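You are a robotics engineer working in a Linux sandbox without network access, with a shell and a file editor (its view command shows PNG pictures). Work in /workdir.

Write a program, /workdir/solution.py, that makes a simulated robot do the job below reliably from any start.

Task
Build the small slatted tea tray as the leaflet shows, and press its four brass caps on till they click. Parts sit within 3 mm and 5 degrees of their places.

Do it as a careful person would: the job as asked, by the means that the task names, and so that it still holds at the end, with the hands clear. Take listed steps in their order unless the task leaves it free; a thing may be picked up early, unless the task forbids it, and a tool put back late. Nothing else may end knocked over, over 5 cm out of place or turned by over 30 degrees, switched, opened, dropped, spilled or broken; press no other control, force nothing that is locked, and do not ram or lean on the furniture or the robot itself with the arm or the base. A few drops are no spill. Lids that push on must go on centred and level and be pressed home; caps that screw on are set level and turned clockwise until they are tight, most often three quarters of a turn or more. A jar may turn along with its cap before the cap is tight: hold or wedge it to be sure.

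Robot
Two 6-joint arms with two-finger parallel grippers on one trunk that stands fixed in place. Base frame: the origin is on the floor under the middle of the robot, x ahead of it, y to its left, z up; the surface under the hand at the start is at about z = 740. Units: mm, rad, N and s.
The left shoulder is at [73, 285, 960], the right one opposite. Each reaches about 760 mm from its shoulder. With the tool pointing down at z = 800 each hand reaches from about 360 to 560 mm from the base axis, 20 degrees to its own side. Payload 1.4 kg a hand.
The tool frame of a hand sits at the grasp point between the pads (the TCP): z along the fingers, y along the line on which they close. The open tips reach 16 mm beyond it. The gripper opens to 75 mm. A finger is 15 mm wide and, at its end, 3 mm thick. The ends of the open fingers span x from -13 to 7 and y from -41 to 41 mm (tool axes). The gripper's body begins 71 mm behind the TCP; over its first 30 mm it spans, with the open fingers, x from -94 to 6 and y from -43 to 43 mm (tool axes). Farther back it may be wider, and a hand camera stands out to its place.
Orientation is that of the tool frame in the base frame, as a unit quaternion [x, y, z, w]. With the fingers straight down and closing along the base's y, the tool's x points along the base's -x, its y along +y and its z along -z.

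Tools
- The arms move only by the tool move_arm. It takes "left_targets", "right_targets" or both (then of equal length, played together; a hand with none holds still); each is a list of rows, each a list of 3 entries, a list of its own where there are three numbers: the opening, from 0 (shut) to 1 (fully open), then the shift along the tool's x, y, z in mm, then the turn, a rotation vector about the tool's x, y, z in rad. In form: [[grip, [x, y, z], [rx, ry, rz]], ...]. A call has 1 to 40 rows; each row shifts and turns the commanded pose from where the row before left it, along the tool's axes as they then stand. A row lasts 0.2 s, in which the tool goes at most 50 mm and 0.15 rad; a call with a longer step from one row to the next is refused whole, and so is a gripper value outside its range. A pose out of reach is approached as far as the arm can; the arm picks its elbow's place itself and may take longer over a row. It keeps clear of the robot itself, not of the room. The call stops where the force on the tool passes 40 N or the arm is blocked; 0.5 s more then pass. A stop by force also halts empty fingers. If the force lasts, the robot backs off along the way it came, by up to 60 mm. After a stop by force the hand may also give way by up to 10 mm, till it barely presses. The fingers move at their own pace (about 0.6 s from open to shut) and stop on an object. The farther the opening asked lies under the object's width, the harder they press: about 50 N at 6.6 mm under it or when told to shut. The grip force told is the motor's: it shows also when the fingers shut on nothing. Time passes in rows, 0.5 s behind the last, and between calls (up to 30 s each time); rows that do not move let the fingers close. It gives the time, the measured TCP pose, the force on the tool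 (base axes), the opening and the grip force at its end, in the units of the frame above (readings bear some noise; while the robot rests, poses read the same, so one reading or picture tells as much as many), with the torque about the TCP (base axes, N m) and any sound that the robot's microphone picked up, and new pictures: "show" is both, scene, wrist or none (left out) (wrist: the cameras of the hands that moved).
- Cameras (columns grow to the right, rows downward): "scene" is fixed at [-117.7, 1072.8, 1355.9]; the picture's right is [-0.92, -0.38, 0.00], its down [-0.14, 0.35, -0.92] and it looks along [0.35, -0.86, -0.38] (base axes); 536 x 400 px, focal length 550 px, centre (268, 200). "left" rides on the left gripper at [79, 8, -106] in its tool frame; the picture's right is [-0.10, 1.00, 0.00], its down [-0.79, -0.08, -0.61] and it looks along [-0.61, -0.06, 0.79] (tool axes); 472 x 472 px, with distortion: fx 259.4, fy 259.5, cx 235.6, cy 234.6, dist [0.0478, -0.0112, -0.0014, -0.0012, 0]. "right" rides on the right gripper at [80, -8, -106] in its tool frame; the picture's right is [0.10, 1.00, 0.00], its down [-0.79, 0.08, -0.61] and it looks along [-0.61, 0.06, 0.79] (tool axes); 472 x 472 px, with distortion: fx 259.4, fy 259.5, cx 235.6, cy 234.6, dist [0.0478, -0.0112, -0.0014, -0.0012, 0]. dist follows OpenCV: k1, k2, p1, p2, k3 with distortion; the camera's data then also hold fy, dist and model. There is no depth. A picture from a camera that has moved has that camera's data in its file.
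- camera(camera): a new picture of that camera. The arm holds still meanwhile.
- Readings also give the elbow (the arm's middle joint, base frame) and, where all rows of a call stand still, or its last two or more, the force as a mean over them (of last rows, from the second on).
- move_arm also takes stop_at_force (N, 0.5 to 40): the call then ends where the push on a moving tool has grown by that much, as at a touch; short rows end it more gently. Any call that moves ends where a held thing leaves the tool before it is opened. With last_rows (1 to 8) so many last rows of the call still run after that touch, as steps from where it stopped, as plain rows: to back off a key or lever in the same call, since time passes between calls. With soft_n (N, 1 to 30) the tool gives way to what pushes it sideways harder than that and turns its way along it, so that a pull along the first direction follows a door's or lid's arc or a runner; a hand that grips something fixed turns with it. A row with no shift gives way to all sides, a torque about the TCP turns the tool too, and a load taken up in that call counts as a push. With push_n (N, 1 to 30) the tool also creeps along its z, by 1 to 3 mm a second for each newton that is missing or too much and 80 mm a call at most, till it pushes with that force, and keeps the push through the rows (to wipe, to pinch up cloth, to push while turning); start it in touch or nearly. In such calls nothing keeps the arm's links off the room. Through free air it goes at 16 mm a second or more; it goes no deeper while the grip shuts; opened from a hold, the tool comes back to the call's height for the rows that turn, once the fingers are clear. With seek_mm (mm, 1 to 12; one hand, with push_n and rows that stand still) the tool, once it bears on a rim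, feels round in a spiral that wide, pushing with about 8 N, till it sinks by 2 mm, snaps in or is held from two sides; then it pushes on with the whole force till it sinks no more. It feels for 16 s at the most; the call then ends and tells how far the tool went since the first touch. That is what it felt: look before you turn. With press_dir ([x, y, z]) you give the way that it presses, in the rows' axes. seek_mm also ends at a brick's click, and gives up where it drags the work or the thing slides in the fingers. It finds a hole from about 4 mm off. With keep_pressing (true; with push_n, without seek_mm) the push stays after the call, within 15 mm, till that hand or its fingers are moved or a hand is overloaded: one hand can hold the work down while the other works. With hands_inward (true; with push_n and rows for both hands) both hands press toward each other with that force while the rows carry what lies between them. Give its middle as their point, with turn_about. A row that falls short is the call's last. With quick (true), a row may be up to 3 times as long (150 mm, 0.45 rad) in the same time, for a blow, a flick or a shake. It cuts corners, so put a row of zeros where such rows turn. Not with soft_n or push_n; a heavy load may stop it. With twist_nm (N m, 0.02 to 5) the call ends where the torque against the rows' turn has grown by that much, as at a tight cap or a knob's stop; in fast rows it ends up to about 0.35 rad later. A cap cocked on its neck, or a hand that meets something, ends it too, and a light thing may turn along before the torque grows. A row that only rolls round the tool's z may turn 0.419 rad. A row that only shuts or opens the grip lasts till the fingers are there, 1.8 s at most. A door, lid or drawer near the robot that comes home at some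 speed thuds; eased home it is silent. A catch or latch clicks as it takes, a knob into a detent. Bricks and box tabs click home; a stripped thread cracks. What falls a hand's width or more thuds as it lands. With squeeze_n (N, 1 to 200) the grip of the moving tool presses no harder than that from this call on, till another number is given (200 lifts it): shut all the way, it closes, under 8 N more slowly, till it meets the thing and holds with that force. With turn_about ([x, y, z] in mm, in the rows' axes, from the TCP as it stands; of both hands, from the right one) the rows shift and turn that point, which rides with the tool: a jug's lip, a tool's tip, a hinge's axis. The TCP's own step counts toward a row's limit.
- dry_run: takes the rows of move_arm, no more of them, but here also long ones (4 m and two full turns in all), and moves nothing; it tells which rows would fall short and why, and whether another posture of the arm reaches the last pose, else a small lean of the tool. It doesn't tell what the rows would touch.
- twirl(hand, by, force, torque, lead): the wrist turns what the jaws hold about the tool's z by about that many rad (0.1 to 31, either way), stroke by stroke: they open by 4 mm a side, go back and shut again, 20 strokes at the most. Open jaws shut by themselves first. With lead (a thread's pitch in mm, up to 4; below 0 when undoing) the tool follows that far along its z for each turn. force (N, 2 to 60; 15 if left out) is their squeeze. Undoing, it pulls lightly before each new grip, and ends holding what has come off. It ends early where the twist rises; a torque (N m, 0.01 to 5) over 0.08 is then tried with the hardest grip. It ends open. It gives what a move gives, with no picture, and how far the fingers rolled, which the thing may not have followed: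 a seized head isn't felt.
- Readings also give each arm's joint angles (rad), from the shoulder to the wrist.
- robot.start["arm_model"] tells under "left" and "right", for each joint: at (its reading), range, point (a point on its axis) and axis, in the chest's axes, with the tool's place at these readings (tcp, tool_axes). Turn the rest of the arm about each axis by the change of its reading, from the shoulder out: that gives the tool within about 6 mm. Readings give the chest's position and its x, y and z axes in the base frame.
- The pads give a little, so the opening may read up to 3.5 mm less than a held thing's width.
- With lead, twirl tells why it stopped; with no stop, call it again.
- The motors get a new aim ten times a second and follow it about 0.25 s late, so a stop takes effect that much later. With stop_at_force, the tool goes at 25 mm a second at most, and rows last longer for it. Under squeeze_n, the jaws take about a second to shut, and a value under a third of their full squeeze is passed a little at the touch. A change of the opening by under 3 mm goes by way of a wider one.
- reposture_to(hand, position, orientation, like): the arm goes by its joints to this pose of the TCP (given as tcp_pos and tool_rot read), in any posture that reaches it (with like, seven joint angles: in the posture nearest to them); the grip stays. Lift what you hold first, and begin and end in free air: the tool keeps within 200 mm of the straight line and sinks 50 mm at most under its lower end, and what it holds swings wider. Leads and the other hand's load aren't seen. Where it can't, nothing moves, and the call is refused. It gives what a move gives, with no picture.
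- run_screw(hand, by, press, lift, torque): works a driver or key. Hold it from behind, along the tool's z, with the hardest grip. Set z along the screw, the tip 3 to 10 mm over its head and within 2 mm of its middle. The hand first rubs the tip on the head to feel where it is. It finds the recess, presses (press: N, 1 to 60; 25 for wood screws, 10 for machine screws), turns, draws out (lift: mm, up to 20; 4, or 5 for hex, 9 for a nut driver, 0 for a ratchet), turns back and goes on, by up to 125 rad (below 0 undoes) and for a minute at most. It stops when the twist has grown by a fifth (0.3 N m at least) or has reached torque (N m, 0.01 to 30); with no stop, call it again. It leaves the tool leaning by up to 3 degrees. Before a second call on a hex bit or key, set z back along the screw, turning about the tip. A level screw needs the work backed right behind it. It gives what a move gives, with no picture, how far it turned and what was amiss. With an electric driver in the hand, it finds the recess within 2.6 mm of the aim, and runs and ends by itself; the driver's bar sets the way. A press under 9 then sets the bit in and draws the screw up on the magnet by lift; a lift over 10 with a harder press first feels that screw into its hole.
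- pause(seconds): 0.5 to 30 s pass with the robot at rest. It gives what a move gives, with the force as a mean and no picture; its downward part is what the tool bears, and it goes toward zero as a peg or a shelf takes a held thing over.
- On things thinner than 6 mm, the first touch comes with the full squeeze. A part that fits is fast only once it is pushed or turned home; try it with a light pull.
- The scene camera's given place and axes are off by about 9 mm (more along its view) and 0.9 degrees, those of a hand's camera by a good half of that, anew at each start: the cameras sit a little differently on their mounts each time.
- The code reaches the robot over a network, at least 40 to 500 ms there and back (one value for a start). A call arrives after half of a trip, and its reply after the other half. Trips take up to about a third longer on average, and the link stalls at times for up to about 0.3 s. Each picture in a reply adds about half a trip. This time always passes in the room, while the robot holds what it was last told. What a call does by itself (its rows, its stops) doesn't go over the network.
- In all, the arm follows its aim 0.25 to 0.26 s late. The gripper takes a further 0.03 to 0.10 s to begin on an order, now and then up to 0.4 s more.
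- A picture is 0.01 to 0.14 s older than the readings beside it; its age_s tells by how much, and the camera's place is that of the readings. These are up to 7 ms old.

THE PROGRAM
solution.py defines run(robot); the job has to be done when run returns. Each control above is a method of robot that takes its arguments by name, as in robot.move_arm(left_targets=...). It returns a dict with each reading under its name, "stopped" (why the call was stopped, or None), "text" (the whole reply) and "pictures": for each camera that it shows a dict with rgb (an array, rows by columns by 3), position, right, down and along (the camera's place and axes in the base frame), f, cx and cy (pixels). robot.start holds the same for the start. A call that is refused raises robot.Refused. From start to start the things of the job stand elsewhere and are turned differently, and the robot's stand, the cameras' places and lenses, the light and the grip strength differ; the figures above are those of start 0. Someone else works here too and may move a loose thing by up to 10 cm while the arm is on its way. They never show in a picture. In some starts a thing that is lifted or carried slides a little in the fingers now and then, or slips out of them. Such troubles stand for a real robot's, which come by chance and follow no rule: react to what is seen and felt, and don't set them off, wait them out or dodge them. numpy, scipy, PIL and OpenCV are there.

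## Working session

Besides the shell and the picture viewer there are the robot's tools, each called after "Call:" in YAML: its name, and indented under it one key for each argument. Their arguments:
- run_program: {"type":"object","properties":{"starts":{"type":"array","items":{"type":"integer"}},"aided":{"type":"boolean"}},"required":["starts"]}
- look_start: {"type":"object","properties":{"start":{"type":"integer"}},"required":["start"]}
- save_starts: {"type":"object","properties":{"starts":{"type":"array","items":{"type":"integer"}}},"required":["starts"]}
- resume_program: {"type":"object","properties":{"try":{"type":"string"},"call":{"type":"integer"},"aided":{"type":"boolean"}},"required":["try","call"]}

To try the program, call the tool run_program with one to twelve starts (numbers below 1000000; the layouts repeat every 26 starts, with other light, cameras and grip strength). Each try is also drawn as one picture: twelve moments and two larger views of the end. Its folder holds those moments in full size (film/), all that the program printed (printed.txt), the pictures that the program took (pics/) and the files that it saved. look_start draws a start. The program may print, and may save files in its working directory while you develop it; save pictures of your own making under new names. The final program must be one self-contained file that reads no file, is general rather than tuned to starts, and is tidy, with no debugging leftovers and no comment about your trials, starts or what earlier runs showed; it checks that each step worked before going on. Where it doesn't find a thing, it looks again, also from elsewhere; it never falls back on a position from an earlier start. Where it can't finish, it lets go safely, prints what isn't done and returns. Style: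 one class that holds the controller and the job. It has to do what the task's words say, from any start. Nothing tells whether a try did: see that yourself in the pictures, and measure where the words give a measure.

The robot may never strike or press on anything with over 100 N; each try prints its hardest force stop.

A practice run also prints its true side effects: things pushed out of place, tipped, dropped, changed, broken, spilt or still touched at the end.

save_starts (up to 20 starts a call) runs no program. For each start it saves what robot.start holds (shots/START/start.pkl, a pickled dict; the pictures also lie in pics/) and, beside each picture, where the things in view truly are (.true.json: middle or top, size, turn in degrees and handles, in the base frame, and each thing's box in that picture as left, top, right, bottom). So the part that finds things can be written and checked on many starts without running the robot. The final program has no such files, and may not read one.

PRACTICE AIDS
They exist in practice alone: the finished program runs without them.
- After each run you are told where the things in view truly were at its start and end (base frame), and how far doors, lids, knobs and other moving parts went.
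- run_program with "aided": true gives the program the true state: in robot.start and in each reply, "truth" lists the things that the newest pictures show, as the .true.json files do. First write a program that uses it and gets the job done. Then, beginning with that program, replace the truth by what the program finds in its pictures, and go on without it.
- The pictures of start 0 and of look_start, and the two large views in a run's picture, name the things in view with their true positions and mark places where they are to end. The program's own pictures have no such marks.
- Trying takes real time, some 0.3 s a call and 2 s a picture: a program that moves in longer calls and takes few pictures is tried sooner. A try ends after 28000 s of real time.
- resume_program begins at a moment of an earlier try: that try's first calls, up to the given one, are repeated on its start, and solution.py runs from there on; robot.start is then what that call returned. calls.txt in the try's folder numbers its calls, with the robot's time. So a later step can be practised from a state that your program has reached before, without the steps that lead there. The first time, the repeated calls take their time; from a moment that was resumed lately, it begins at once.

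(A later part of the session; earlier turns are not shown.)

```bash
cd /workdir && cat src/c_vision.py
```

```text
# ---------------------------------------------------------------- pictures

def project(lens, points):
    depth = np.maximum(points[..., 2], 1.0)
    x, y = points[..., 0] / depth, points[..., 1] / depth
    k1, k2, p1, p2, k3 = lens.dist
    square = np.minimum(x * x + y * y, 2.5)
    gain = 1 + square * (k1 + square * (k2 + square * k3))
    return np.stack([lens.fx * (x * gain + 2 * p1 * x * y + p2 * (square + 2 * x * x)) + lens.cx,
                     lens.fy * (y * gain + p1 * (square + 2 * y * y) + 2 * p2 * x * y) + lens.cy], -1)


def rays(lens, pixels):
    matrix = np.array([[lens.fx, 0, lens.cx], [0, lens.fy, lens.cy], [0, 0, 1]])
    flat = cv2.undistortPoints(np.asarray(pixels, np.float64).reshape(-1, 1, 2), matrix, lens.dist).reshape(-1, 2)
    return np.c_[flat, np.ones(len(flat))]


def sample(image, pixels):
    """The image's values at an array of pixel positions with two leading axes."""
    pixels = pixels.astype(np.float32)
    return cv2.remap(image, pixels[..., 0], pixels[..., 1], cv2.INTER_LINEAR, borderMode=cv2.BORDER_REPLICATE)


def ramp(values, low, high):
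    return np.clip((values - low) / (high - low), 0, 1)


def blurred(image, sigma):
    return cv2.GaussianBlur(image, (0, 0), sigma)


def balanced(rgb):
    """The picture without its colour cast; the gripper's grey body, always in view, is the reference."""
    rows, columns = rgb.shape[:2]
    grey = rgb[int(rows * 0.81):int(rows * 0.91), int(columns * 0.38):int(columns * 0.62)].reshape(-1, 3).mean(0) + 2
    return (rgb * np.clip(grey[1] / grey, 0.8, 1.25)).astype(np.float32)


def colour_maps(image):
    """For each colour of the work, how far each pixel is of it (0 to 1); brightness counts against the table's."""
    red, green, blue = np.log(blurred(image, 0.6) + 6).transpose(2, 0, 1)
    warm, yellow = red - green, green - blue
    table = ramp(warm, -0.03, -0.08) * ramp(yellow, 0.0, 0.05)
    bare = green[table > 0.9]
    lit = green - (np.percentile(bare, 60) if len(bare) > 3000 else np.median(green[-60:-30, 190:280]) + 0.8)
    reddish = ramp(warm - 0.2 * yellow, 0.08, 0.26) * ramp(warm, 0.15, 0.32)
    neutral = ramp(np.hypot(warm, yellow), 0.14, 0.07)
    return {'red': reddish, 'green': table,
            'tan': ramp(yellow, 0.14, 0.26) * ramp(warm, -0.02, 0.06) * ramp(warm - 0.2 * yellow, 0.26, 0.16),
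            'brass': ramp(yellow, 0.35, 0.6) * ramp(warm, -0.02, 0.05) * ramp(warm - 0.2 * yellow, 0.2, 0.1),
            'pale': neutral * ramp(lit, -0.5, -0.3),
            'black': neutral * ramp(lit, -0.1, -0.3)}


def edge_maps(image):
    """Edge strength (0 to 1) across each of eight directions."""
    smooth = np.sqrt(blurred(image, 0.8) + 8)
    across, down = cv2.Sobel(smooth, cv2.CV_32F, 1, 0), cv2.Sobel(smooth, cv2.CV_32F, 0, 1)
    xx, yy, xy = [cv2.transform(product, np.ones((1, 3))) for product in (across * across, down * down, across * down)]
    angles = np.arange(8) * np.pi / 8
    strengths = [cv2.sqrt(np.abs(xx * float(c * c) + yy * float(s * s) + xy * float(2 * c * s)))
                 for c, s in zip(np.cos(angles), np.sin(angles))]
    strengths = [np.maximum(strength - strengths[index - 4], 0) for index, strength in enumerate(strengths)]
    return [strength / (strength + 3) for strength in strengths]


def gripper_mask(lens, size, mount, width, margin):
    """True where the hand does not hide the room."""
    mask = np.ones(size, np.uint8)
    tip = [(6, 0, 14.3), (6, 2.7, 13.6), (-8.4, 0, 11.6)]
    knee = [(6.2, 0, -14), (6.2, 7.5, -14), (-30.5, 1, -14), (-30.5, 6, -14)]
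    base = [(6.1, 1, -62), (6.1, 27.5, -62), (-72, 3, -62), (-72, 20, -62)]
    solids = [(np.array(a + b) + Y * width / 2) * (1, sign, 1) for a, b in ((tip, knee), (knee, base)) for sign in (1, -1)]
    for solid in solids:
        pixels = project(lens, apply(inverse(mount), solid))
        cv2.fillConvexPoly(mask, cv2.convexHull(np.round(pixels).astype(np.int32)), 0)
    mask[int(project(lens, apply(inverse(mount), (6, 0, -56)))[1]):] = 0
    return cv2.erode(mask, np.ones((2 * margin + 1,) * 2, np.uint8), borderValue=0) > 0


def picture_layers(view, key):
    """Colour or edge maps of a view, blurred to a scale; they are made when first needed."""
    if key not in view.layers:
        name, scale = key
        if scale:
            sharp = picture_layers(view, (name, 0))
            view.layers[key] = np.array([blurred(layer, scale) for layer in sharp]) if name == 'edges' else blurred(sharp, scale)
        elif name == 'edges':
            view.layers[key] = edge_maps(view.image)
        else:
            view.layers.update({(colour, 0): layer for colour, layer in colour_maps(view.image).items()})
    return view.layers[key]


def hidden(points, eye, boxes):
    """Which points have one of the boxes between them and the eye."""
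    if not len(boxes):
        return np.zeros(len(points), bool)
    towards = eye - points
    towards = np.where(np.abs(towards) < 1e-6, 1e-6, towards)
    cuts = (boxes[None] - points[:, None, None]) / towards[:, None, None]
    enter, leave = cuts.min(2).max(2), cuts.max(2).min(2)
    return ((enter < leave) & (leave > 0) & (enter < 1)).any(1)


def visible_edges(view, shape, place, blockers=()):
    """The pieces of a shape that a view shows when the shape lies at place (camera axes).

    Blockers are other things, as pairs of their place in the shape's axes and their boxes.
    """
    pieces, eye = shape.pieces, inverse(place)[:3, 3]
    along, outward, spread = pieces[:, 3:6], pieces[:, 6:9], pieces[:, 9]
    sideways = unit(np.cross(along, eye - pieces[:, :3]))
    sideways *= np.where(np.sum(sideways * outward, 1) < 0, -1, 1)[:, None]
    outline = np.sum(sideways * outward, 1) >= np.cos(spread) - 1e-9
    crease = ~outline & (np.sum((eye - pieces[:, :3]) * outward, 1) > 0) & (spread > 0.6)
    bulge = np.where(outline[:, None], sideways, outward)
    points = pieces[:, :3] + bulge * pieces[:, 10:11]
    probes = points + bulge * 0.8
    inside = apply(place, points)
    pixels = project(view.lens, inside)
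    rows, columns = view.free.shape
    keep = (outline | crease) & (inside[:, 2] > 25) & (np.abs(inside[:, :2]).max(1) < 1.3 * inside[:, 2])
    keep &= view.free[np.clip(pixels[:, 1], 0, rows - 1).astype(int), np.clip(pixels[:, 0], 0, columns - 1).astype(int)]
    keep[keep] = ~hidden(probes[keep], eye, shape.boxes)
    for where, boxes in blockers:
        back = inverse(where)
        keep[keep] = ~hidden(apply(back, probes[keep]), apply(back, eye), boxes)
    points, pixels, inside = points[keep], pixels[keep], inside[keep]
    shifts = np.stack([project(view.lens, inside + 0.1 * axis) - pixels for axis in place[:3, :3].T], -1) * 10
    tangent = np.einsum('nij,nj->ni', shifts, along[keep])
    normal = unit(tangent[:, ::-1] * (1, -1))
    normal *= np.where(np.einsum('ni,nij,nj->n', normal, shifts, sideways[keep]) < 0, -1, 1)[:, None]
    weight = np.minimum(np.linalg.norm(tangent, axis=1) * pieces[keep, 11] / 4, 1) * np.where(outline[keep], 1, 0.3)
    return Record(pixels=pixels, normal=normal, outline=outline[keep], weight=weight, points=points,
                  motion=np.concatenate([shifts, np.cross(points[:, None], shifts)], -1))


def match_scores(view, shape, edges, steps, scale):
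    """How well the edges, moved by each of the steps, lie on the picture's edges and colour borders."""
    rows, columns = view.free.shape
    moved = steps.astype(np.float32) @ edges.motion.transpose(2, 1, 0).reshape(6, -1).astype(np.float32)
    x, y = np.split(moved + edges.pixels.T.ravel().astype(np.float32), 2, 1)
    direction = np.round(np.arctan2(edges.normal[:, 1], edges.normal[:, 0]) * 8 / np.pi).astype(int) % 8
    stack = picture_layers(view, ('edges', scale)).reshape(-1, columns)
    found = cv2.remap(stack, x, np.clip(y, 0, rows - 1) + (direction * rows).astype(np.float32), cv2.INTER_NEAREST)
    scores = found @ edges.weight.astype(np.float32)
    colour = picture_layers(view, (shape.colour, scale))
    dx, dy = (edges.normal.T * (1 + scale)).astype(np.float32)
    inner, outer = [cv2.remap(colour, x + sign * dx, y + sign * dy, cv2.INTER_NEAREST, borderMode=cv2.BORDER_REPLICATE)
                    for sign in (-1, 1)]
    return (scores + (inner - 0.7 * outer) @ (edges.weight * edges.outline).astype(np.float32)) / edges.weight.sum()


def search(view, shape, place, doubt, blockers, seed):
    """The best match among many poses drawn from the doubt (a covariance of steps in the shape's axes)."""
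    random = np.random.default_rng(seed)
    root = np.linalg.cholesky(doubt)
    edges = visible_edges(view, shape, place, blockers)
    if len(edges.weight) < 6:
        return place
    across = np.einsum('ni,nij->nj', edges.normal, edges.motion) @ root
    _, sizes, axes = np.linalg.svd(across * np.sqrt(edges.weight / edges.weight.sum())[:, None], full_matrices=False)
    basis = axes @ root.T
    crowd = np.zeros((1, 6))
    scales = [scale for scale in (6.0, 3.0, 1.6) if scale < sizes[0] * 0.8] + [0.8]
    for number, scale in enumerate(scales + [0.8]):
        fine = 0.5 if number == len(scales) else 1.0
        spread = np.full(6, 1.3) if number == 0 else np.minimum(fine * 0.6 * scale / np.maximum(sizes, 1e-6), 0.5)
        count = 4000 if number == 0 else 1500
        crowd = np.r_[crowd, crowd[random.integers(len(crowd), size=count)] + random.normal(size=(count, 6)) * spread]
        scores = match_scores(view, shape, edges, crowd @ basis, scale) - 0.003 * np.sum(crowd ** 2, 1)
        crowd = crowd[np.argsort(-scores)[:30]]
    return place @ from_step(crowd[0] @ basis)


def edge_offsets(view, edges, reach):
    """For each piece, how far out the nearest clear edge of the picture lies (px), and how clear it is."""
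    spots = np.arange(-reach - 1.5, reach + 1.51, 0.5)
    tangent = edges.normal[:, ::-1] * (1, -1)
    line = edges.pixels[:, None] + spots[None, :, None] * edges.normal[:, None]
    profile = sum(sample(view.image, line + shift * tangent[:, None]) for shift in (-1.2, 0, 1.2)) / 3
    profile = (profile[:, 2:] + 2 * profile[:, 1:-1] + profile[:, :-2]) / 4
    slope = np.linalg.norm(profile[:, 2:] - profile[:, :-2], axis=2)
    spots, middle = spots[3:-3], slope[:, 1:-1]
    peaks = (middle >= slope[:, 2:]) & (middle > slope[:, :-2])
    merit = np.where(peaks, middle * np.exp(-0.5 * (spots / (0.6 * reach)) ** 2), 0)
    best, index = merit.argmax(1), np.arange(len(merit))
    before, at, after = slope[index, best], slope[index, best + 1], slope[index, best + 2]
    offsets = spots[best] + 0.25 * np.clip((before - after) / np.minimum(before - 2 * at + after, -1e-6), -1, 1)
    return offsets, np.where(merit.max(1) > 0, ramp(at, 2.5, 10), 0)


def refine(view, shape, place, guess, doubt, blockers):
    """Draws the shape's edges onto those of the picture; gives its place, the doubt left and the support."""
    prior = np.linalg.inv(doubt)
    knowledge = np.zeros((6, 6))
    for reach in (3.0, 2.5, 2.0, 1.5, 1.5):
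        edges = visible_edges(view, shape, place, blockers)
        if len(edges.weight) < 6:
            return Record(place=guess, doubt=doubt, knowledge=0 * knowledge, support=0.0, seen=0.0, colour=0.0)
        offsets, clear = edge_offsets(view, edges, reach)
        across = np.einsum('ni,nij->nj', edges.normal, edges.motion)
        strayed, step = to_step(inverse(guess) @ place), np.zeros(6)
        for tolerance in (reach, reach / 2, reach / 3):
            left = offsets - across @ step
            weight = edges.weight * clear / (1 + (left / tolerance) ** 2) ** 2 / 0.5 ** 2
            knowledge = across.T @ (across * weight[:, None])
            step = np.linalg.solve(knowledge + prior, across.T @ (weight * offsets) - prior @ strayed)
        place = place @ from_step(step)
    outline = edges.weight * edges.outline
    colour = sample(picture_layers(view, (shape.colour, 0)), (edges.pixels - 1.8 * edges.normal)[None])[0]
    return Record(place=place, doubt=np.linalg.inv(knowledge + prior), knowledge=knowledge, seen=outline.sum(),
                  support=outline @ (clear * (np.abs(left) < 0.8)) / max(outline.sum(), 1),
                  colour=outline @ colour / max(outline.sum(), 1))


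def fit(view, shape, guess, doubt, blockers=(), enough=0.85):
    """Finds a shape near a guess, both in the camera's axes; a poor match is searched for again."""
    best, start = None, guess
    for attempt in range(4):
        place = search(view, shape, start, doubt * (1, 0.3, 2, 0.3)[attempt], blockers, attempt)
        found = refine(view, shape, place, guess, doubt, blockers)
        if best is None or found.support > best.support:
            best = found
        if best.support > enough:
            break
        start = guess if attempt == 1 else found.place
    return best


def doubt_of(shift, turn):
    """A covariance of steps from spreads in mm and in degrees."""
    return np.diag(np.r_[np.broadcast_to(shift, 3), np.radians(np.broadcast_to(turn, 3))] ** 2)


def carry(motion):
    """The matrix that turns a small step in the inner axes of a motion into one in its outer axes."""
    matrix, (x, y, z) = motion[:3, :3], motion[:3, 3]
    return np.block([[matrix, np.array([[0, -z, y], [z, 0, -x], [-y, x, 0]]) @ matrix], [np.zeros((3, 3)), matrix]])


def carried(doubt, motion):
    matrix = carry(motion)
    return matrix @ doubt @ matrix.T


# ---------------------------------------------------------------- maps of the table

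CELL = 2.0
COLOURS = ('red', 'green', 'tan', 'brass', 'pale', 'black')


def table_map(views, height, low, high):
    """The colour maps of several views, laid onto a level plane and averaged; near, steep views count most."""
    x, y = np.meshgrid(np.arange(low[0], high[0], CELL), np.arange(low[1], high[1], CELL))
    points = np.stack([x, y, np.full_like(x, height)], -1).astype(np.float32)
    sums = {colour: np.zeros(x.shape, np.float32) for colour in COLOURS}
    total = np.zeros(x.shape, np.float32)
    for view in views:
        inside = apply(inverse(view.camera).astype(np.float32), points)
        pixels = project(view.lens, inside)
        weight = sample(view.free.astype(np.float32), pixels) * (np.abs(inside[..., :2]).max(-1) < 1.3 * inside[..., 2])
        distance = np.linalg.norm(inside, axis=-1)
        weight *= ((view.camera[2, 3] - height) / distance) ** 4 * (300 / distance) ** 2
        total += weight
        for colour in COLOURS:
            sums[colour] += weight * sample(picture_layers(view, (colour, 0)), pixels)
    return Record(low=np.array(low, float), seen=total > 1e-3,
                  layers={colour: layer / np.maximum(total, 1e-3) for colour, layer in sums.items()})


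def footprint(length, width, yaw, reach):
    """A turned rectangle as a kernel that reaches so many mm from its middle."""
    x, y = np.meshgrid(*[np.arange(-int(reach / CELL), int(reach / CELL) + 1) * CELL] * 2)
    along, across = x * np.cos(yaw) + y * np.sin(yaw), y * np.cos(yaw) - x * np.sin(yaw)
    return (ramp(length / 2 - np.abs(along), -CELL / 2, CELL / 2)
            * ramp(width / 2 - np.abs(across), -CELL / 2, CELL / 2)).astype(np.float32)


def patch_kernel(length, width, border, yaw):
    """Rewards a layer inside a rectangle and punishes it round about."""
    reach = np.hypot(length, width) / 2 + border
    inner = footprint(length, width, yaw, reach)
    sides = footprint(length, width + 2 * border, yaw, reach) - footprint(length, width + border, yaw, reach)
    ends = footprint(length + 2 * border, width, yaw, reach) - footprint(length + border, width, yaw, reach)
    return inner / inner.sum() - 0.7 * sides / sides.sum() - 0.3 * ends / ends.sum()


def covered(ground, place, length, width):
    """The cells of a map under a rectangle."""
    mask = np.zeros(ground.seen.shape, np.uint8)
    corners = (apply(place, rectangle(length / 2, width / 2, 0))[:, :2] - ground.low) / CELL
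    cv2.fillConvexPoly(mask, np.round(corners).astype(np.int32), 1)
    return mask > 0


def find_patches(ground, layer, length, width, border, count):
    """The places (x, y, yaw) where a layer best shows a rectangle of this size, the best first."""
    turns = 1 if length == width else 36 if 50 < width < 200 else 60
    best, best_yaw = np.full(layer.shape, -1, np.float32), np.zeros(layer.shape)
    for yaw in np.arange(turns) * np.pi / turns:
        score = cv2.filter2D(layer.astype(np.float32), -1, patch_kernel(length, width, border, yaw), borderType=cv2.BORDER_CONSTANT)
        best_yaw[score > best] = yaw
        best = np.maximum(best, score)
    patches = []
    while len(patches) < count and best.max() > 0.2:
        index = np.unravel_index(best.argmax(), best.shape)
        x, y = ground.low + CELL * np.array(index[::-1])
        patches.append((x, y, best_yaw[index]))
        best[covered(ground, flat_pose(x, y, 0, best_yaw[index]), 1.7 * length + 6, 1.7 * width + 4)] = -1
    return patches


def disc(diameter):
    return cv2.getStructuringElement(cv2.MORPH_ELLIPSE, (int(diameter / CELL) | 1,) * 2)


def table_top(ground):
    green = cv2.morphologyEx((ground.layers['green'] > 0.6).astype(np.uint8), cv2.MORPH_OPEN, disc(14))
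    return cv2.fillConvexPoly(np.zeros_like(green), cv2.convexHull(cv2.findNonZero(green)), 1) > 0


def lay_of_land(ground, known):
    """Adds to a map where the boards are, and how high the things that are no parts may rise.

    Such things, like the leaflet, are taken to lean back from the robot.
    """
    ground.boards = np.zeros_like(ground.table)
    boardlike = (0.6 - 0.6 * ground.layers['green'] + 0.4 * ground.layers['pale']) * ground.table
    for x, y, yaw in find_patches(ground, boardlike, *BOARD[:2], 20, 2):
        ground.boards |= covered(ground, flat_pose(x, y, 0, yaw), *BOARD[:2])
    other = ground.table & ground.seen & (ground.layers['green'] < 0.5) & (cv2.dilate(ground.boards.astype(np.uint8), disc(20)) == 0)
    for thing in known:
        length, width, height = SIZES[thing.kind]
        other &= ~covered(ground, thing.place, length + height, width + height)
    ground.other = cv2.morphologyEx(other.astype(np.uint8), cv2.MORPH_OPEN, disc(70)) > 0
    ground.rise = np.minimum(np.cumsum(cv2.dilate(ground.other.astype(np.uint8), disc(24)), 1) * CELL * 2.2, 290)


def best_views(views, kind, place):
    """The views that show a part, those first that show all of it from near and steeply."""
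    length, _, height = SIZES[kind]
    line = apply(place, np.linspace((-length / 2, 0, height / 2), (length / 2, 0, height / 2), 9))

    def merit(view):
        inside = apply(inverse(view.camera), line)
        shown = sample(view.free.astype(np.float32), project(view.lens, inside)[None])[0] > 0.5
        shown &= (inside[:, 2] > 40) & (np.abs(inside[:, :2]).max(1) < 1.3 * inside[:, 2])
        return shown.mean() ** 2 * (1 + shown[::8].sum()) * (view.camera[2, 3] - place[2, 3]) / (inside[4] @ inside[4])

    return sorted([view for view in views if merit(view) > 0], key=merit, reverse=True)


def overlap(first, second):
    """Whether much of one part's middle line lies within the other, so that they cannot both be there."""
    def share(one, other):
        line = np.outer(np.linspace(-0.5, 0.5, 11) * SIZES[one.kind][0], X)
        inside = np.abs(apply(inverse(other.place) @ one.place, line)[:, :2]) < np.array(SIZES[other.kind][:2]) / 2 + 3
        return inside.all(1).mean()

    return max(share(first, second), share(second, first)) > 0.3


def cells(ground, layer, points):
    """A layer's values under some points."""
    index = np.round((points[..., :2] - ground.low) / CELL).astype(int)
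    return layer[np.clip(index[..., 1], 0, layer.shape[0] - 1), np.clip(index[..., 0], 0, layer.shape[1] - 1)]


# ---------------------------------------------------------------- calibration

# The errors of one hand: six joint offsets, a step from the camera's given place to its true one, and a shift
# and a tilt of the arm's root. Offsets in the wrist are taken to turn the tool at rest without shifting it.
HAND_SPREAD = np.r_[0.008, 0.008, 0.008, 0.05, 0.03, 0.05, 4, 4, 6, np.radians([0.6] * 3), 2.5, 2.5, 2, 0.007, 0.005]
WRIST_SHIFT = np.array([[-240.0, 0, 0], [0, 166.0, -44.0], [44.0, 0, 0]])
UNKNOWNS = len(HAND_SPREAD)
MODEL_DOUBT = doubt_of(0.8, 0.2)


def true_root(hand, errors):
    return pose(hand.root + errors[12:15] - WRIST_SHIFT @ errors[3:6], rotation((*errors[15:17], 0)))


def tool_pose(hand, joints, errors=None):
    errors = hand.errors if errors is None else errors
    return true_root(hand, errors) @ forward(np.zeros(3), joints + errors[:6])


def joints_for(hand, tools):
    return solve(np.zeros(3), inverse(true_root(hand, hand.errors)) @ tools) - hand.errors[:6]


def mount_pose(hand, errors=None):
    return hand.given_mount @ from_step((hand.errors if errors is None else errors)[6:12])


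def camera_pose(hand, joints, errors=None):
    return tool_pose(hand, joints, errors) @ mount_pose(hand, errors)


def slopes(function, values):
    """A function's value and its derivatives."""
    value = function(values)
    return value, np.stack([(function(values + 1e-5 * step) - value) / 1e-5 for step in np.eye(len(values))], 1)


def weigh(knowledge, doubt):
    """What is left of a fit's knowledge when a further doubt is added."""
    return knowledge @ np.linalg.inv(np.eye(6) + doubt @ knowledge)


def expected_place(sighting, unknowns):
    """Where the camera should see the tool or the frame, given its hand's errors and the frame's x, y, z, yaw."""
    if sighting.stay is None:
        return inverse(mount_pose(sighting.hand, unknowns))
    return inverse(camera_pose(sighting.hand, sighting.joints, unknowns)) @ flat_pose(*unknowns[UNKNOWNS:])


def unknowns_of(sighting):
    """Which of all unknowns (each hand's errors, the table's height, x, y, yaw of each stay) a sighting tells of."""
    own = np.arange(UNKNOWNS) + UNKNOWNS * sighting.hand.number
    if sighting.stay is None:
        return own
    first = 2 * UNKNOWNS + 1 + 3 * sighting.stay
    return np.r_[own, first, first + 1, 2 * UNKNOWNS, first + 2]


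def adjust(sightings, values, middle, spread):
    """Fits all unknowns to sightings of the fingers and of the frame; gives them and their covariance."""
    for round_ in range(3):
        normal, pull = np.diag(spread ** -2.0), (middle - values) / spread ** 2
        for sighting in sightings:
            index, back = unknowns_of(sighting), inverse(sighting.place)
            off, matrix = slopes(lambda unknowns: to_step(back @ expected_place(sighting, unknowns)), values[index])
            sighting.misfit = off @ sighting.knowledge @ off
            weighted = matrix.T @ sighting.knowledge / (1 + (sighting.misfit / 30 if round_ else 0))
            normal[np.ix_(index, index)] += weighted @ matrix
            pull[index] -= weighted @ off
        values = values + np.linalg.solve(normal, pull)
    return values, np.linalg.inv(normal)
```

```bash
cd /workdir && cat src/e_job.py
```

```text
# ---------------------------------------------------------------- the job

FRICTION = np.array([5.5, 17.0, 8.0, 6.0, 9.0, 7.0]) / 1000
RUN_UP = np.array([22.0, 0.0, 22.0, -20.0, -30.0, 28.0]) / 1000
PARKED = (40, 230, 0)
SURVEY = [PARKED, (0, 200, 0), (-45, 230, 0), (-42, 400, 10), (-3, 380, 8), (32, 400, 10), (20, 540, 25),
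          (-8, 540, 25), (-35, 540, 25)]
MAP_LOW, MAP_HIGH = (60, -720), (900, 600)


class TrayBuilder:
    """Drives the two arms and builds the tray. A step that fails raises RuntimeError and is tried anew."""

    def __init__(self, robot):
        self.robot = robot
        self.random = np.random.default_rng(0)
        self.hands = [self.make_hand(number, name) for number, name in enumerate(('left', 'right'))]
        self.seats = make_seats()
        self.parts = []
        self.frame = self.ground = self.heights = self.reply = None

    # ------------------------------------------------------------ moving

    def make_hand(self, number, name):
        start, side = self.robot.start, 1 - 2 * number
        hand = Record(number=number, name=name, side=side, root=np.add(start['chest position'], (60, 300 * side, 0)),
                      errors=np.zeros(UNKNOWNS), trim=np.array([0, -0.006, 0, 0, 0, 0]), drift=np.zeros(6),
                      grip=1.0, held=None, parked=False)
        self.read(hand, start)
        hand.aim, hand.goal = hand.reading, hand.joints
        picture = start['pictures'][name]
        axes = np.array([picture['right'], picture['down'], picture['along']]).T
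        hand.given_mount = inverse(hand.reading) @ pose(picture['position'], axes)
        return hand

    def read(self, hand, reply):
        self.reply = reply
        hand.reading = pose(reply[hand.name + '_tcp_pos'], quaternion_matrix(reply[hand.name + '_tool_rot']))
        hand.joints, hand.width = solve(hand.root, hand.reading), reply[hand.name + '_gripper_width']
        hand.tool = tool_pose(hand, hand.joints)

    def play(self, hand, path, look=False):
        """Moves along rows of joint angles, leading each joint by its friction; gives a view at the end if asked."""
        rows = []
        for joints in path:
            hand.drift = np.clip(hand.drift + (joints - hand.goal) / 0.002, -1, 1)
            hand.goal = joints
            start = hand.aim
            led = np.clip(joints + hand.trim + FRICTION * hand.drift, JOINT_LOW, JOINT_HIGH)
            whole = to_step(inverse(start) @ forward(hand.root, led))
            count = int(max(np.linalg.norm(whole[:3]) / 49, np.linalg.norm(whole[3:]) / 0.147)) + 1
            for number in range(count):
                step = to_step(inverse(hand.aim) @ start @ from_step(whole * (number + 1) / count))
                step = np.r_[step[:3].round(1), step[3:].round(3)]  # the robot rounds too, and would drift off
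                hand.aim = hand.aim @ from_step(step)
                rows.append([hand.grip, step[:3].tolist(), step[3:].tolist()])
        while rows:
            batch, rows = rows[:40], rows[40:]
            show = 'wrist' if look and not rows else 'none'
            self.read(hand, self.robot.move_arm(**{hand.name + '_targets': batch}, show=show))
            if self.reply['stopped']:
                reason = self.reply['stopped']
                self.regain(hand)
                raise RuntimeError(f'the {hand.name} arm stopped: {reason}')
        return self.view(hand) if look else None

    def regain(self, hand):
        """After a stop the commanded pose is unknown: draw back a little, then command a pose outright."""
        up = hand.reading[2, :3] * 20
        self.read(hand, self.robot.move_arm(**{hand.name + '_targets': [[hand.grip, up.tolist(), [0, 0, 0]]] * 2}))
        self.robot.reposture_to(hand=hand.name, position=self.reply[hand.name + '_tcp_pos'],
                                orientation=self.reply[hand.name + '_tool_rot'], like=self.reply[hand.name + '_joint angles'])
        hand.aim, hand.goal = hand.reading, hand.joints

    def view(self, hand):
        picture = self.reply['pictures'][hand.name]
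        lens = Record(fx=picture['f'], fy=picture['fy'], cx=picture['cx'], cy=picture['cy'],
                      dist=np.array(picture['dist'], float))
        view = Record(hand=hand, lens=lens, image=balanced(picture['rgb']), layers={}, joints=hand.joints, width=hand.width)
        self.orient(view)
        return view

    @staticmethod
    def orient(view):
        """Brings a view up to date with what is known of its hand's errors."""
        view.camera = camera_pose(view.hand, view.joints)
        view.free = gripper_mask(view.lens, view.image.shape[:2], mount_pose(view.hand), view.width, 3)

    def set_opening(self, hand, opening):
        hand.grip = float(np.clip(opening / FULL_OPENING, 0, 1))
        self.play(hand, [hand.goal])

    @staticmethod
    def lifted(hand, joints, height):
        return reachable(joints_for(hand, raised(tool_pose(hand, joints), height)))

    def headroom(self, hand, joints):
        """How far the hand and its load are above everything on the table."""
        tool = tool_pose(hand, joints)
        if self.heights is None:
            return tool[2, 3] - TABLE - 100
        points = np.vstack(hand_points(hand.grip * FULL_OPENING))
        if hand.held:
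            corners = corners_of(hand.held.kind)
            outline = np.vstack([np.linspace(a, b, 9) for a, b in zip(corners[:4], corners[[1, 2, 3, 0]])])
            points = np.vstack([points, apply(hand.hold, outline)])
        return clearance(self.heights, self.heights.broad, tool, points)

    def route(self, hand, end):
        """Corners of a way to some joint angles that passes over everything, if need be with the arm drawn in."""
        def drawn_in(joints):
            return reachable(joints + max(1.35 - joints[2], 0) * np.array([0, -0.62, 1, -0.38, 0, 0]))

        start, best = hand.goal, None
        for stops in ([start, end], [start, drawn_in(start), drawn_in(end), end]):
            way = np.vstack([np.linspace(a, b, int(np.abs(b - a).max() / 0.05) + 2) for a, b in zip(stops, stops[1:])])
            needs = np.array([max(28 - self.headroom(hand, joints), 0) for joints in way])
            needs = np.array([needs[max(index - 2, 0):index + 3].max() for index in range(len(needs))])
            if best is None or needs[1:-1].sum() + 300 < best[1][1:-1].sum():
                best = way, needs
        return [start] + [self.lifted(hand, joints, need) if need else joints for joints, need in zip(*best)] + [end]

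    def travel(self, hand, joints, look=False):
        """Goes a long way, and ends with every joint coming from its usual side."""
        for other in self.hands:
            if other is not hand and not other.parked and hand.parked:
                self.park(other)
        hand.parked = False
        before = reachable(joints - RUN_UP - (0, 0.04, 0, -0.04, 0, 0))
        return self.play(hand, paced(self.route(hand, before)) + [(before + joints) / 2, joints, joints], look)

    def lookout(self, hand, bearing, distance, lean):
        bearing = np.radians(bearing) * hand.side
        position = np.r_[hand.root[:2] + distance * np.array([np.cos(bearing), np.sin(bearing)]), TABLE + 210]
        return reachable(solve(hand.root, pose(position, tool_attitude(bearing, np.radians(lean)))))

    def park(self, hand):
        hand.parked = False
        self.travel(hand, self.lookout(hand, *PARKED))
        hand.parked = True

    def column(self, hand, tool, start, end, stride=8.0):
        """Rows straight up or down between two heights above a pose."""
        heights = np.linspace(start, end, int(abs(end - start) / stride) + 2)[1:]
        return [reachable(joints_for(hand, raised(tool, height))) for height in heights]

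    def land(self, hand, tool, tolerance=0.7, rise=20.0, look=False):
        """Comes down to a pose in free air, again and again till the readings agree with it; the joints are sticky."""
        top = reachable(joints_for(hand, raised(tool, rise)))
        for attempt in range(5):
            before = reachable(top - RUN_UP)
            corners = [hand.goal, self.lifted(hand, hand.goal, max(tool[2, 3] + rise - hand.tool[2, 3], 0)), before]
            self.play(hand, paced(corners) + [top] + self.column(hand, tool, rise, 0))
            miss = to_step(inverse(hand.tool) @ tool_pose(hand, hand.goal))
            across = np.linalg.norm((hand.tool[:3, :3] @ miss[:3]) * (1, 1, 0.5)) + 40 * np.linalg.norm(miss[3:])
            if across < tolerance + 0.1 * attempt:
                break
            hand.trim = np.clip(hand.trim + (0.9, 0.6)[attempt > 0] * (hand.goal - hand.joints), -0.06, 0.06)
        return self.play(hand, [hand.goal], True) if look else None

    def rise(self, hand, height, look=False):
        return self.play(hand, self.column(hand, tool_pose(hand, hand.goal), 0, height, 12.0), look)

    # ------------------------------------------------------------ getting to know the robot and the table

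    def calibrate(self):
        """Finds the frame, and learns the errors of both arms and cameras from views of the fingers and of it."""
        for hand in sorted(self.hands, key=lambda hand: abs(hand.tool[1, 3])):
            self.park(hand)
        sightings, views = [], []
        for hand in self.hands:
            views += self.survey(hand)
            sightings += self.sight_fingers(hand)
        middle, spread = np.r_[np.zeros(2 * UNKNOWNS), TABLE], np.r_[HAND_SPREAD, HAND_SPREAD, 1.5]
        values, _ = self.adopt(sightings, middle, middle, spread)
        for view in views:
            self.orient(view)
        start = self.spot_frame(views)
        middle, values, spread = np.r_[middle, start], np.r_[values, start], np.r_[spread, 25, 25, 0.1]
        values, doubt = self.adopt(sightings, values, middle, spread)
        for hand in self.hands[::-1]:
            for joints in self.viewpoints(hand, flat_pose(*values[-3:-1], TABLE + 33)):
                view = self.travel(hand, joints, look=True)
                sighting = Record(hand=hand, stay=0, joints=view.joints)
                index = unknowns_of(sighting)
                guess = expected_place(sighting, values[index])
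                _, matrix = slopes(lambda own: to_step(inverse(guess) @ expected_place(sighting, own)), values[index])
                found = fit(view, SHAPES['frame'], guess,
                            matrix @ doubt[np.ix_(index, index)] @ matrix.T + 2 * carried(MODEL_DOUBT, inverse(guess)))
                if found.support > 0.75:
                    sighting.place = found.place
                    sighting.knowledge = weigh(found.knowledge, carried(MODEL_DOUBT, inverse(found.place)))
                    sightings.append(sighting)
                    values, doubt = self.adopt(sightings, values, middle, spread)
                views.append(view)
        self.frame = Record(kind='frame', place=flat_pose(*values[-3:-1], values[-4], values[-1]))
        for view in views:
            self.orient(view)
        return views

    def adopt(self, sightings, values, middle, spread):
        values, doubt = adjust(sightings, values, middle, spread)
        for hand in self.hands:
            hand.errors = values[hand.number * UNKNOWNS:][:UNKNOWNS]
            hand.tool = tool_pose(hand, hand.joints)
        return values, doubt

    def survey(self, hand):
        hand.grip = 0.0
        return [self.travel(hand, self.lookout(hand, *station), look=True) for station in SURVEY]

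    def sight_fingers(self, hand):
        sightings = []
        self.travel(hand, self.lookout(hand, -3, 400, 8))
        for opening in (34.0, FULL_OPENING):
            self.set_opening(hand, opening)
            view = self.play(hand, [hand.goal], look=True)
            view.free[3:int(0.68 * len(view.free)), 3:-3] = True
            found = fit(view, finger_shape(view.width), inverse(hand.given_mount),
                        carried(np.diag(HAND_SPREAD[6:12] ** 2), hand.given_mount))
            sightings.append(Record(hand=hand, stay=None, place=found.place,
                                    knowledge=weigh(found.knowledge, doubt_of(0.4, 0.3))))
        hand.grip = 0.0
        return sightings

    @staticmethod
    def spot_frame(views):
        ground = table_map(views, TABLE + 30, (200, -400), (800, 400))
        patches = find_patches(ground, ground.layers['red'], *SIZES['frame'][:2], 30, 1)
        if not patches:
            raise RuntimeError('the frame is not in sight')
        return patches[0]

    def viewpoints(self, hand, target, count=8):
        """Postures, as unlike as may be, from which the hand's camera looks at a place."""
        centre, choice = target[:3, 3], []
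        bearing = np.arctan2(*(centre - hand.root)[1::-1])
        for _ in range(3000):
            attitude = tool_attitude(*self.random.uniform((bearing - 1.5, -0.2, -0.4), (bearing + 1.5, 0.5, 0.4)))
            eye = centre - attitude @ (-0.28, 0, 0.96) * self.random.uniform(190, 330)
            tool = pose(eye - attitude @ hand.given_mount[:3, 3], attitude)
            joints = joints_for(hand, tool)
            if joint_room(joints) > 0.1 and tool[2, 3] > TABLE + 130 and tool[0, 3] < centre[0] + 30:
                choice.append(joints)
        choice = np.array(choice[:150])
        chosen = [choice[np.argmax(choice[:, 5])]]
        while len(chosen) < count:
            apart = np.linalg.norm((choice[:, None] - chosen) * (2, 1, 1, 1, 1, 0.6), axis=2).min(1)
            chosen.append(choice[np.argmax(apart)])
        return sorted(chosen, key=lambda joints: joints[5])

    def take_stock(self, views):
        """Finds the loose parts that are still needed, and maps the table."""
        ground = table_map(views, TABLE + 10, MAP_LOW, MAP_HIGH)
        self.parts = []
        ground.table = table_top(ground)
        free = ground.table & ~covered(ground, self.frame.place, *SIZES['frame'][:2])
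        self.gather(ground, views, ['pan'], free)
        lay_of_land(ground, [self.frame] + self.parts)
        self.gather(ground, views, ['slat', 'rail', 'bearer', 'cap'], free & ~ground.other)
        self.ground = ground
        self.update_heights()

    def gather(self, ground, views, kinds, region):
        """Adds the best sightings of some kinds to the parts; of two that lie in the same place the better stays."""
        wanted = {kind: sum(seat.kind == kind and not seat.filled for seat in self.seats) for kind in kinds}
        found = [self.examine(ground, views, kind, flat_pose(x, y, TABLE + 4, yaw))
                 for kind in kinds if wanted[kind]
                 for x, y, yaw in find_patches(ground, ground.layers[SHAPES[kind].colour] * region, *SIZES[kind][:2],
                                               14 if kind == 'pan' else 10, wanted[kind] + (1 if kind == 'pan' else 4))]
        for part in sorted(found, key=lambda part: -part.score):
            if part.score > 0.8 and wanted[part.kind] and not any(overlap(part, other) for other in self.things()):
                wanted[part.kind] -= 1
                self.parts.append(part)

    def examine(self, ground, views, kind, place):
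        """Fits a part in the two views that show its place best, and scores it."""
        part = Record(kind=kind, place=place, doubt=doubt_of((6, 4, 4), (1, 3, 2.5)), score=0.0)
        for view in best_views(views, kind, place)[:2]:
            found = self.observe(view, part, part.doubt + carried(MODEL_DOUBT, inverse(part.place) @ view.camera) * 3,
                                 [self.frame], 0.5)
            part.score += (found.support + found.colour) / 2
        if kind in ('slat', 'rail'):
            ends = np.outer(SIZES[kind][0] / 2 + np.array([-16, -10, 10, 16]), X)
            red = [cells(ground, ground.layers['red'], apply(part.place, ends * sign)) for sign in (1, -1)]
            part.score += 0.3 * (min(end @ (0.5, 0.5, -0.5, -0.5) for end in red) - 0.5)
        return part

    @staticmethod
    def observe(view, thing, doubt, others, needed):
        """Fits a thing in a view, where other things may hide it; it is put where it is seen if the fit is good."""
        guess = inverse(view.camera) @ thing.place
        blockers = [(inverse(thing.place) @ other.place, SHAPES[other.kind].boxes) for other in others]
        found = fit(view, SHAPES[thing.kind], guess, doubt, blockers)
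        found.good = found.support > needed
        if found.good:
            thing.place, thing.doubt = view.camera @ found.place, found.doubt
        return found

    def seated(self):
        return [Record(kind=seat.kind, place=self.frame.place @ seat.place) for seat in self.seats if seat.filled]

    def things(self, *left_out):
        return [thing for thing in [self.frame] + self.seated() + self.parts
                if not any(thing is other for other in left_out + tuple(hand.held for hand in self.hands))]

    def update_heights(self):
        self.heights = relief(self.ground, self.things())

    # ------------------------------------------------------------ planning

    @staticmethod
    def pose_costs(hand, tools, openings, heights, tips=True):
        """What it costs the hand to be at some poses and to come down to them; openings go with the first axis."""
        room = np.minimum(joint_room(joints_for(hand, tools)), joint_room(joints_for(hand, raised(tools, 30))))
        costs = np.where(room > 0.07, 2 * ramp(room, 0.3, 0.07) ** 2, np.inf)
        for opening in np.unique(openings):
            chosen = np.isfinite(costs) & (openings == opening).reshape(-1, *[1] * (costs.ndim - 1))
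            ends, rest = hand_points(opening)
            gap = clearance(heights, heights.broad, tools[chosen], rest)
            costs[chosen] += np.where(gap > 0, 2 * ramp(gap, 10, 0) ** 2, np.inf)
            if tips:
                costs[chosen] += 8 * ramp(clearance(heights, heights.fine, tools[chosen], ends), -3, -12)
        return costs

    def grip_costs(self, hand, kind, place, heights, rolling=False, seat=False):
        """For each grip on a part at a place: its least cost, and the tool's pose in the part's axes then."""
        grips = GRIPS[kind]
        tools = grips.tools if rolling else grips.tools[:, :1]
        costs = self.pose_costs(hand, place @ tools, grips.widths + (4 if seat else 14), heights, not seat)
        costs = (costs + (grips.sides[:tools.shape[1], None] / 0.2) ** 2).reshape(len(tools), -1)
        return costs.min(1), tools.reshape(len(tools), -1, 4, 4)[np.arange(len(tools)), costs.argmin(1)]

    def direct_plans(self, part, seat):
        heights = relief(self.ground, self.things(part))
        for hand in self.hands:
            take, tools = self.grip_costs(hand, part.kind, levelled(part.place), heights, rolling=True)
            give, _ = self.grip_costs(hand, part.kind, self.frame.place @ seat.place, heights, seat=True)
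            costs = take + give + GRIPS[part.kind].prices
            best = costs.argmin()
            yield Record(cost=costs[best], part=part, hand=hand, tool=tools[best], width=GRIPS[part.kind].widths[best],
                         spot=None)

    # ------------------------------------------------------------ taking and giving

    def pick(self, plan):
        hand, part = plan.hand, plan.part
        others = self.things(part)
        hand.grip = opening_for(plan.width) / FULL_OPENING
        view = self.travel(hand, reachable(joints_for(hand, raised(levelled(part.place) @ plan.tool, 65))), look=True)
        if not self.observe(view, part, doubt_of((5, 4, 3), (1.5, 2, 2.5)), others, 0.55).good:
            raise RuntimeError(f'the {part.kind} is not where it was')
        view = self.land(hand, raised(self.grasping_pose(part, plan.tool), 22), 2.0, look=True)
        if not self.observe(view, part, part.doubt + doubt_of(1.0, 0.4), others, 0.5).good:
            raise RuntimeError(f'the {part.kind} is not where it was')
        tool = self.grasping_pose(part, plan.tool)
        self.land(hand, raised(tool, 20), 1.2, rise=12)
        self.play(hand, self.column(hand, tool, 20, 0))
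        self.set_opening(hand, 0)
        if not -4.5 < hand.width - plan.width < 2.5:
            width = hand.width
            self.set_opening(hand, opening_for(plan.width))
            self.rise(hand, 60)
            raise RuntimeError(f'the fingers closed to {width} mm on the {part.kind}')
        hand.held, hand.hold = part, squared(inverse(hand.tool) @ part.place, part.kind)
        self.update_heights()
        view = self.rise(hand, 50, look=True)
        self.observe_held(view, doubt_of((2, 0.4, 2), (0.6, 3, 0.5)))

    @staticmethod
    def grasping_pose(part, tool):
        """The tool's pose for a grip on a part that may lie aslant: level, at the part's height there."""
        level = levelled(part.place)
        return raised(level @ tool, apply(part.place, tool[:3, 3] * (1, 1, 0))[2] - level[2, 3])

    def observe_held(self, view, doubt):
        """Measures how the part sits in the fingers; the doubt is in the tool's axes."""
        hand = view.hand
        hand.held.place = hand.tool @ hand.hold
        found = self.observe(view, hand.held, carried(doubt, inverse(hand.hold)), [], 0.5)
        hand.hold = inverse(hand.tool) @ hand.held.place
        return found

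    def observe_frame(self, view, doubt):
        held = [view.hand.held] if view.hand.held else []
        if not self.observe(view, self.frame, doubt, self.seated() + held, 0.55).good:
            raise RuntimeError('the frame is not where it was')

    def insert(self, hand, seat):
        part = hand.held
        turns = GRIPS[part.kind].turns
        costs = self.pose_costs(hand, (self.frame.place @ seat.place @ turns @ inverse(hand.hold))[None],
                                np.array([hand.width + 4]), self.heights, False)[0]
        turn = turns[costs.argmin()]

        def seating():
            if part.kind == 'cap':
                hand.hold = hand.hold @ flat_pose(0, 0, 0, heading(inverse(hand.hold) @ first_hold))
            return self.frame.place @ seat.place @ turn @ inverse(hand.hold)

        first_hold = hand.hold
        above = raised(seating(), seat.entry + 45)
        if part.kind == 'pan':
            above[:3, 3] += self.frame.place[:3, 1] * 65 * np.sign(self.frame.place[:3, 1] @ (hand.root - above[:3, 3]))
        view = self.travel(hand, reachable(joints_for(hand, above)), look=True)
        self.observe_held(view, doubt_of((2, 0.3, 2), (0.3, 2, 0.3)))
        self.observe_frame(view, doubt_of((3, 3, 2), (0.4, 0.4, 1.0)))
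        self.play(hand, paced([hand.goal, reachable(joints_for(hand, raised(seating(), seat.entry + 35)))]))
        hover = seat.entry + (16 if part.kind == 'cap' else 4)
        for attempt in range(5):
            view = self.land(hand, raised(seating(), hover), 1.0, look=True)
            self.observe_held(view, doubt_of((1, 0.3, 1), (0.3, 1, 0.3)))
            self.observe_frame(view, self.frame.doubt + doubt_of(1.0, 0.3))
            tool = seating()
            self.land(hand, raised(tool, seat.entry + 3), 0.5)
            self.play(hand, self.column(hand, tool, seat.entry + 3, seat.entry - 7, 4.0))
            if hand.tool[2, 3] - tool[2, 3] < seat.entry - 4:
                break
        else:
            raise RuntimeError(f'the {part.kind} does not go in')
        self.play(hand, self.column(hand, tool, seat.entry - 7, 2 if part.kind == 'slat' else -1, 6.0))
        if part.kind == 'cap':
            self.press(hand, tool)
        self.set_opening(hand, hand.width + (6 if part.kind == 'slat' else 10))
        hand.held = None
        self.parts = [other for other in self.parts if other is not part]
        view = self.rise(hand, 50, look=True)
        self.observe_frame(view, self.frame.doubt + doubt_of(1.5, 0.5))
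        part.place = self.frame.place @ seat.place
        self.observe(view, part, doubt_of((1, 1, 3), (1, 2, 0.5)), [self.frame] + self.seated(), 0.5)
        seat.filled = True
        self.update_heights()

    def press(self, hand, tool):
        for depth in range(10, 70, 10):
            self.play(hand, self.column(hand, tool, 10 - depth, -depth, 6.0))
            if 'click' in self.reply['text']:
                break
        self.play(hand, self.column(hand, tool, -depth, 0, 12.0))

    def build(self):
        self.take_stock(self.calibrate())
        for seat in self.seats:
            plans = [plan for part in self.parts if part.kind == seat.kind for plan in self.direct_plans(part, seat)]
            plan = min(plans, key=lambda plan: plan.cost)
            if plan.cost == np.inf:
                raise RuntimeError(f'no way to bring a {seat.kind} to its seat')
            self.pick(plan)
            self.insert(plan.hand, seat)
        for hand in self.hands:
            self.park(hand)


def run(robot):
    TrayBuilder(robot).build()
```

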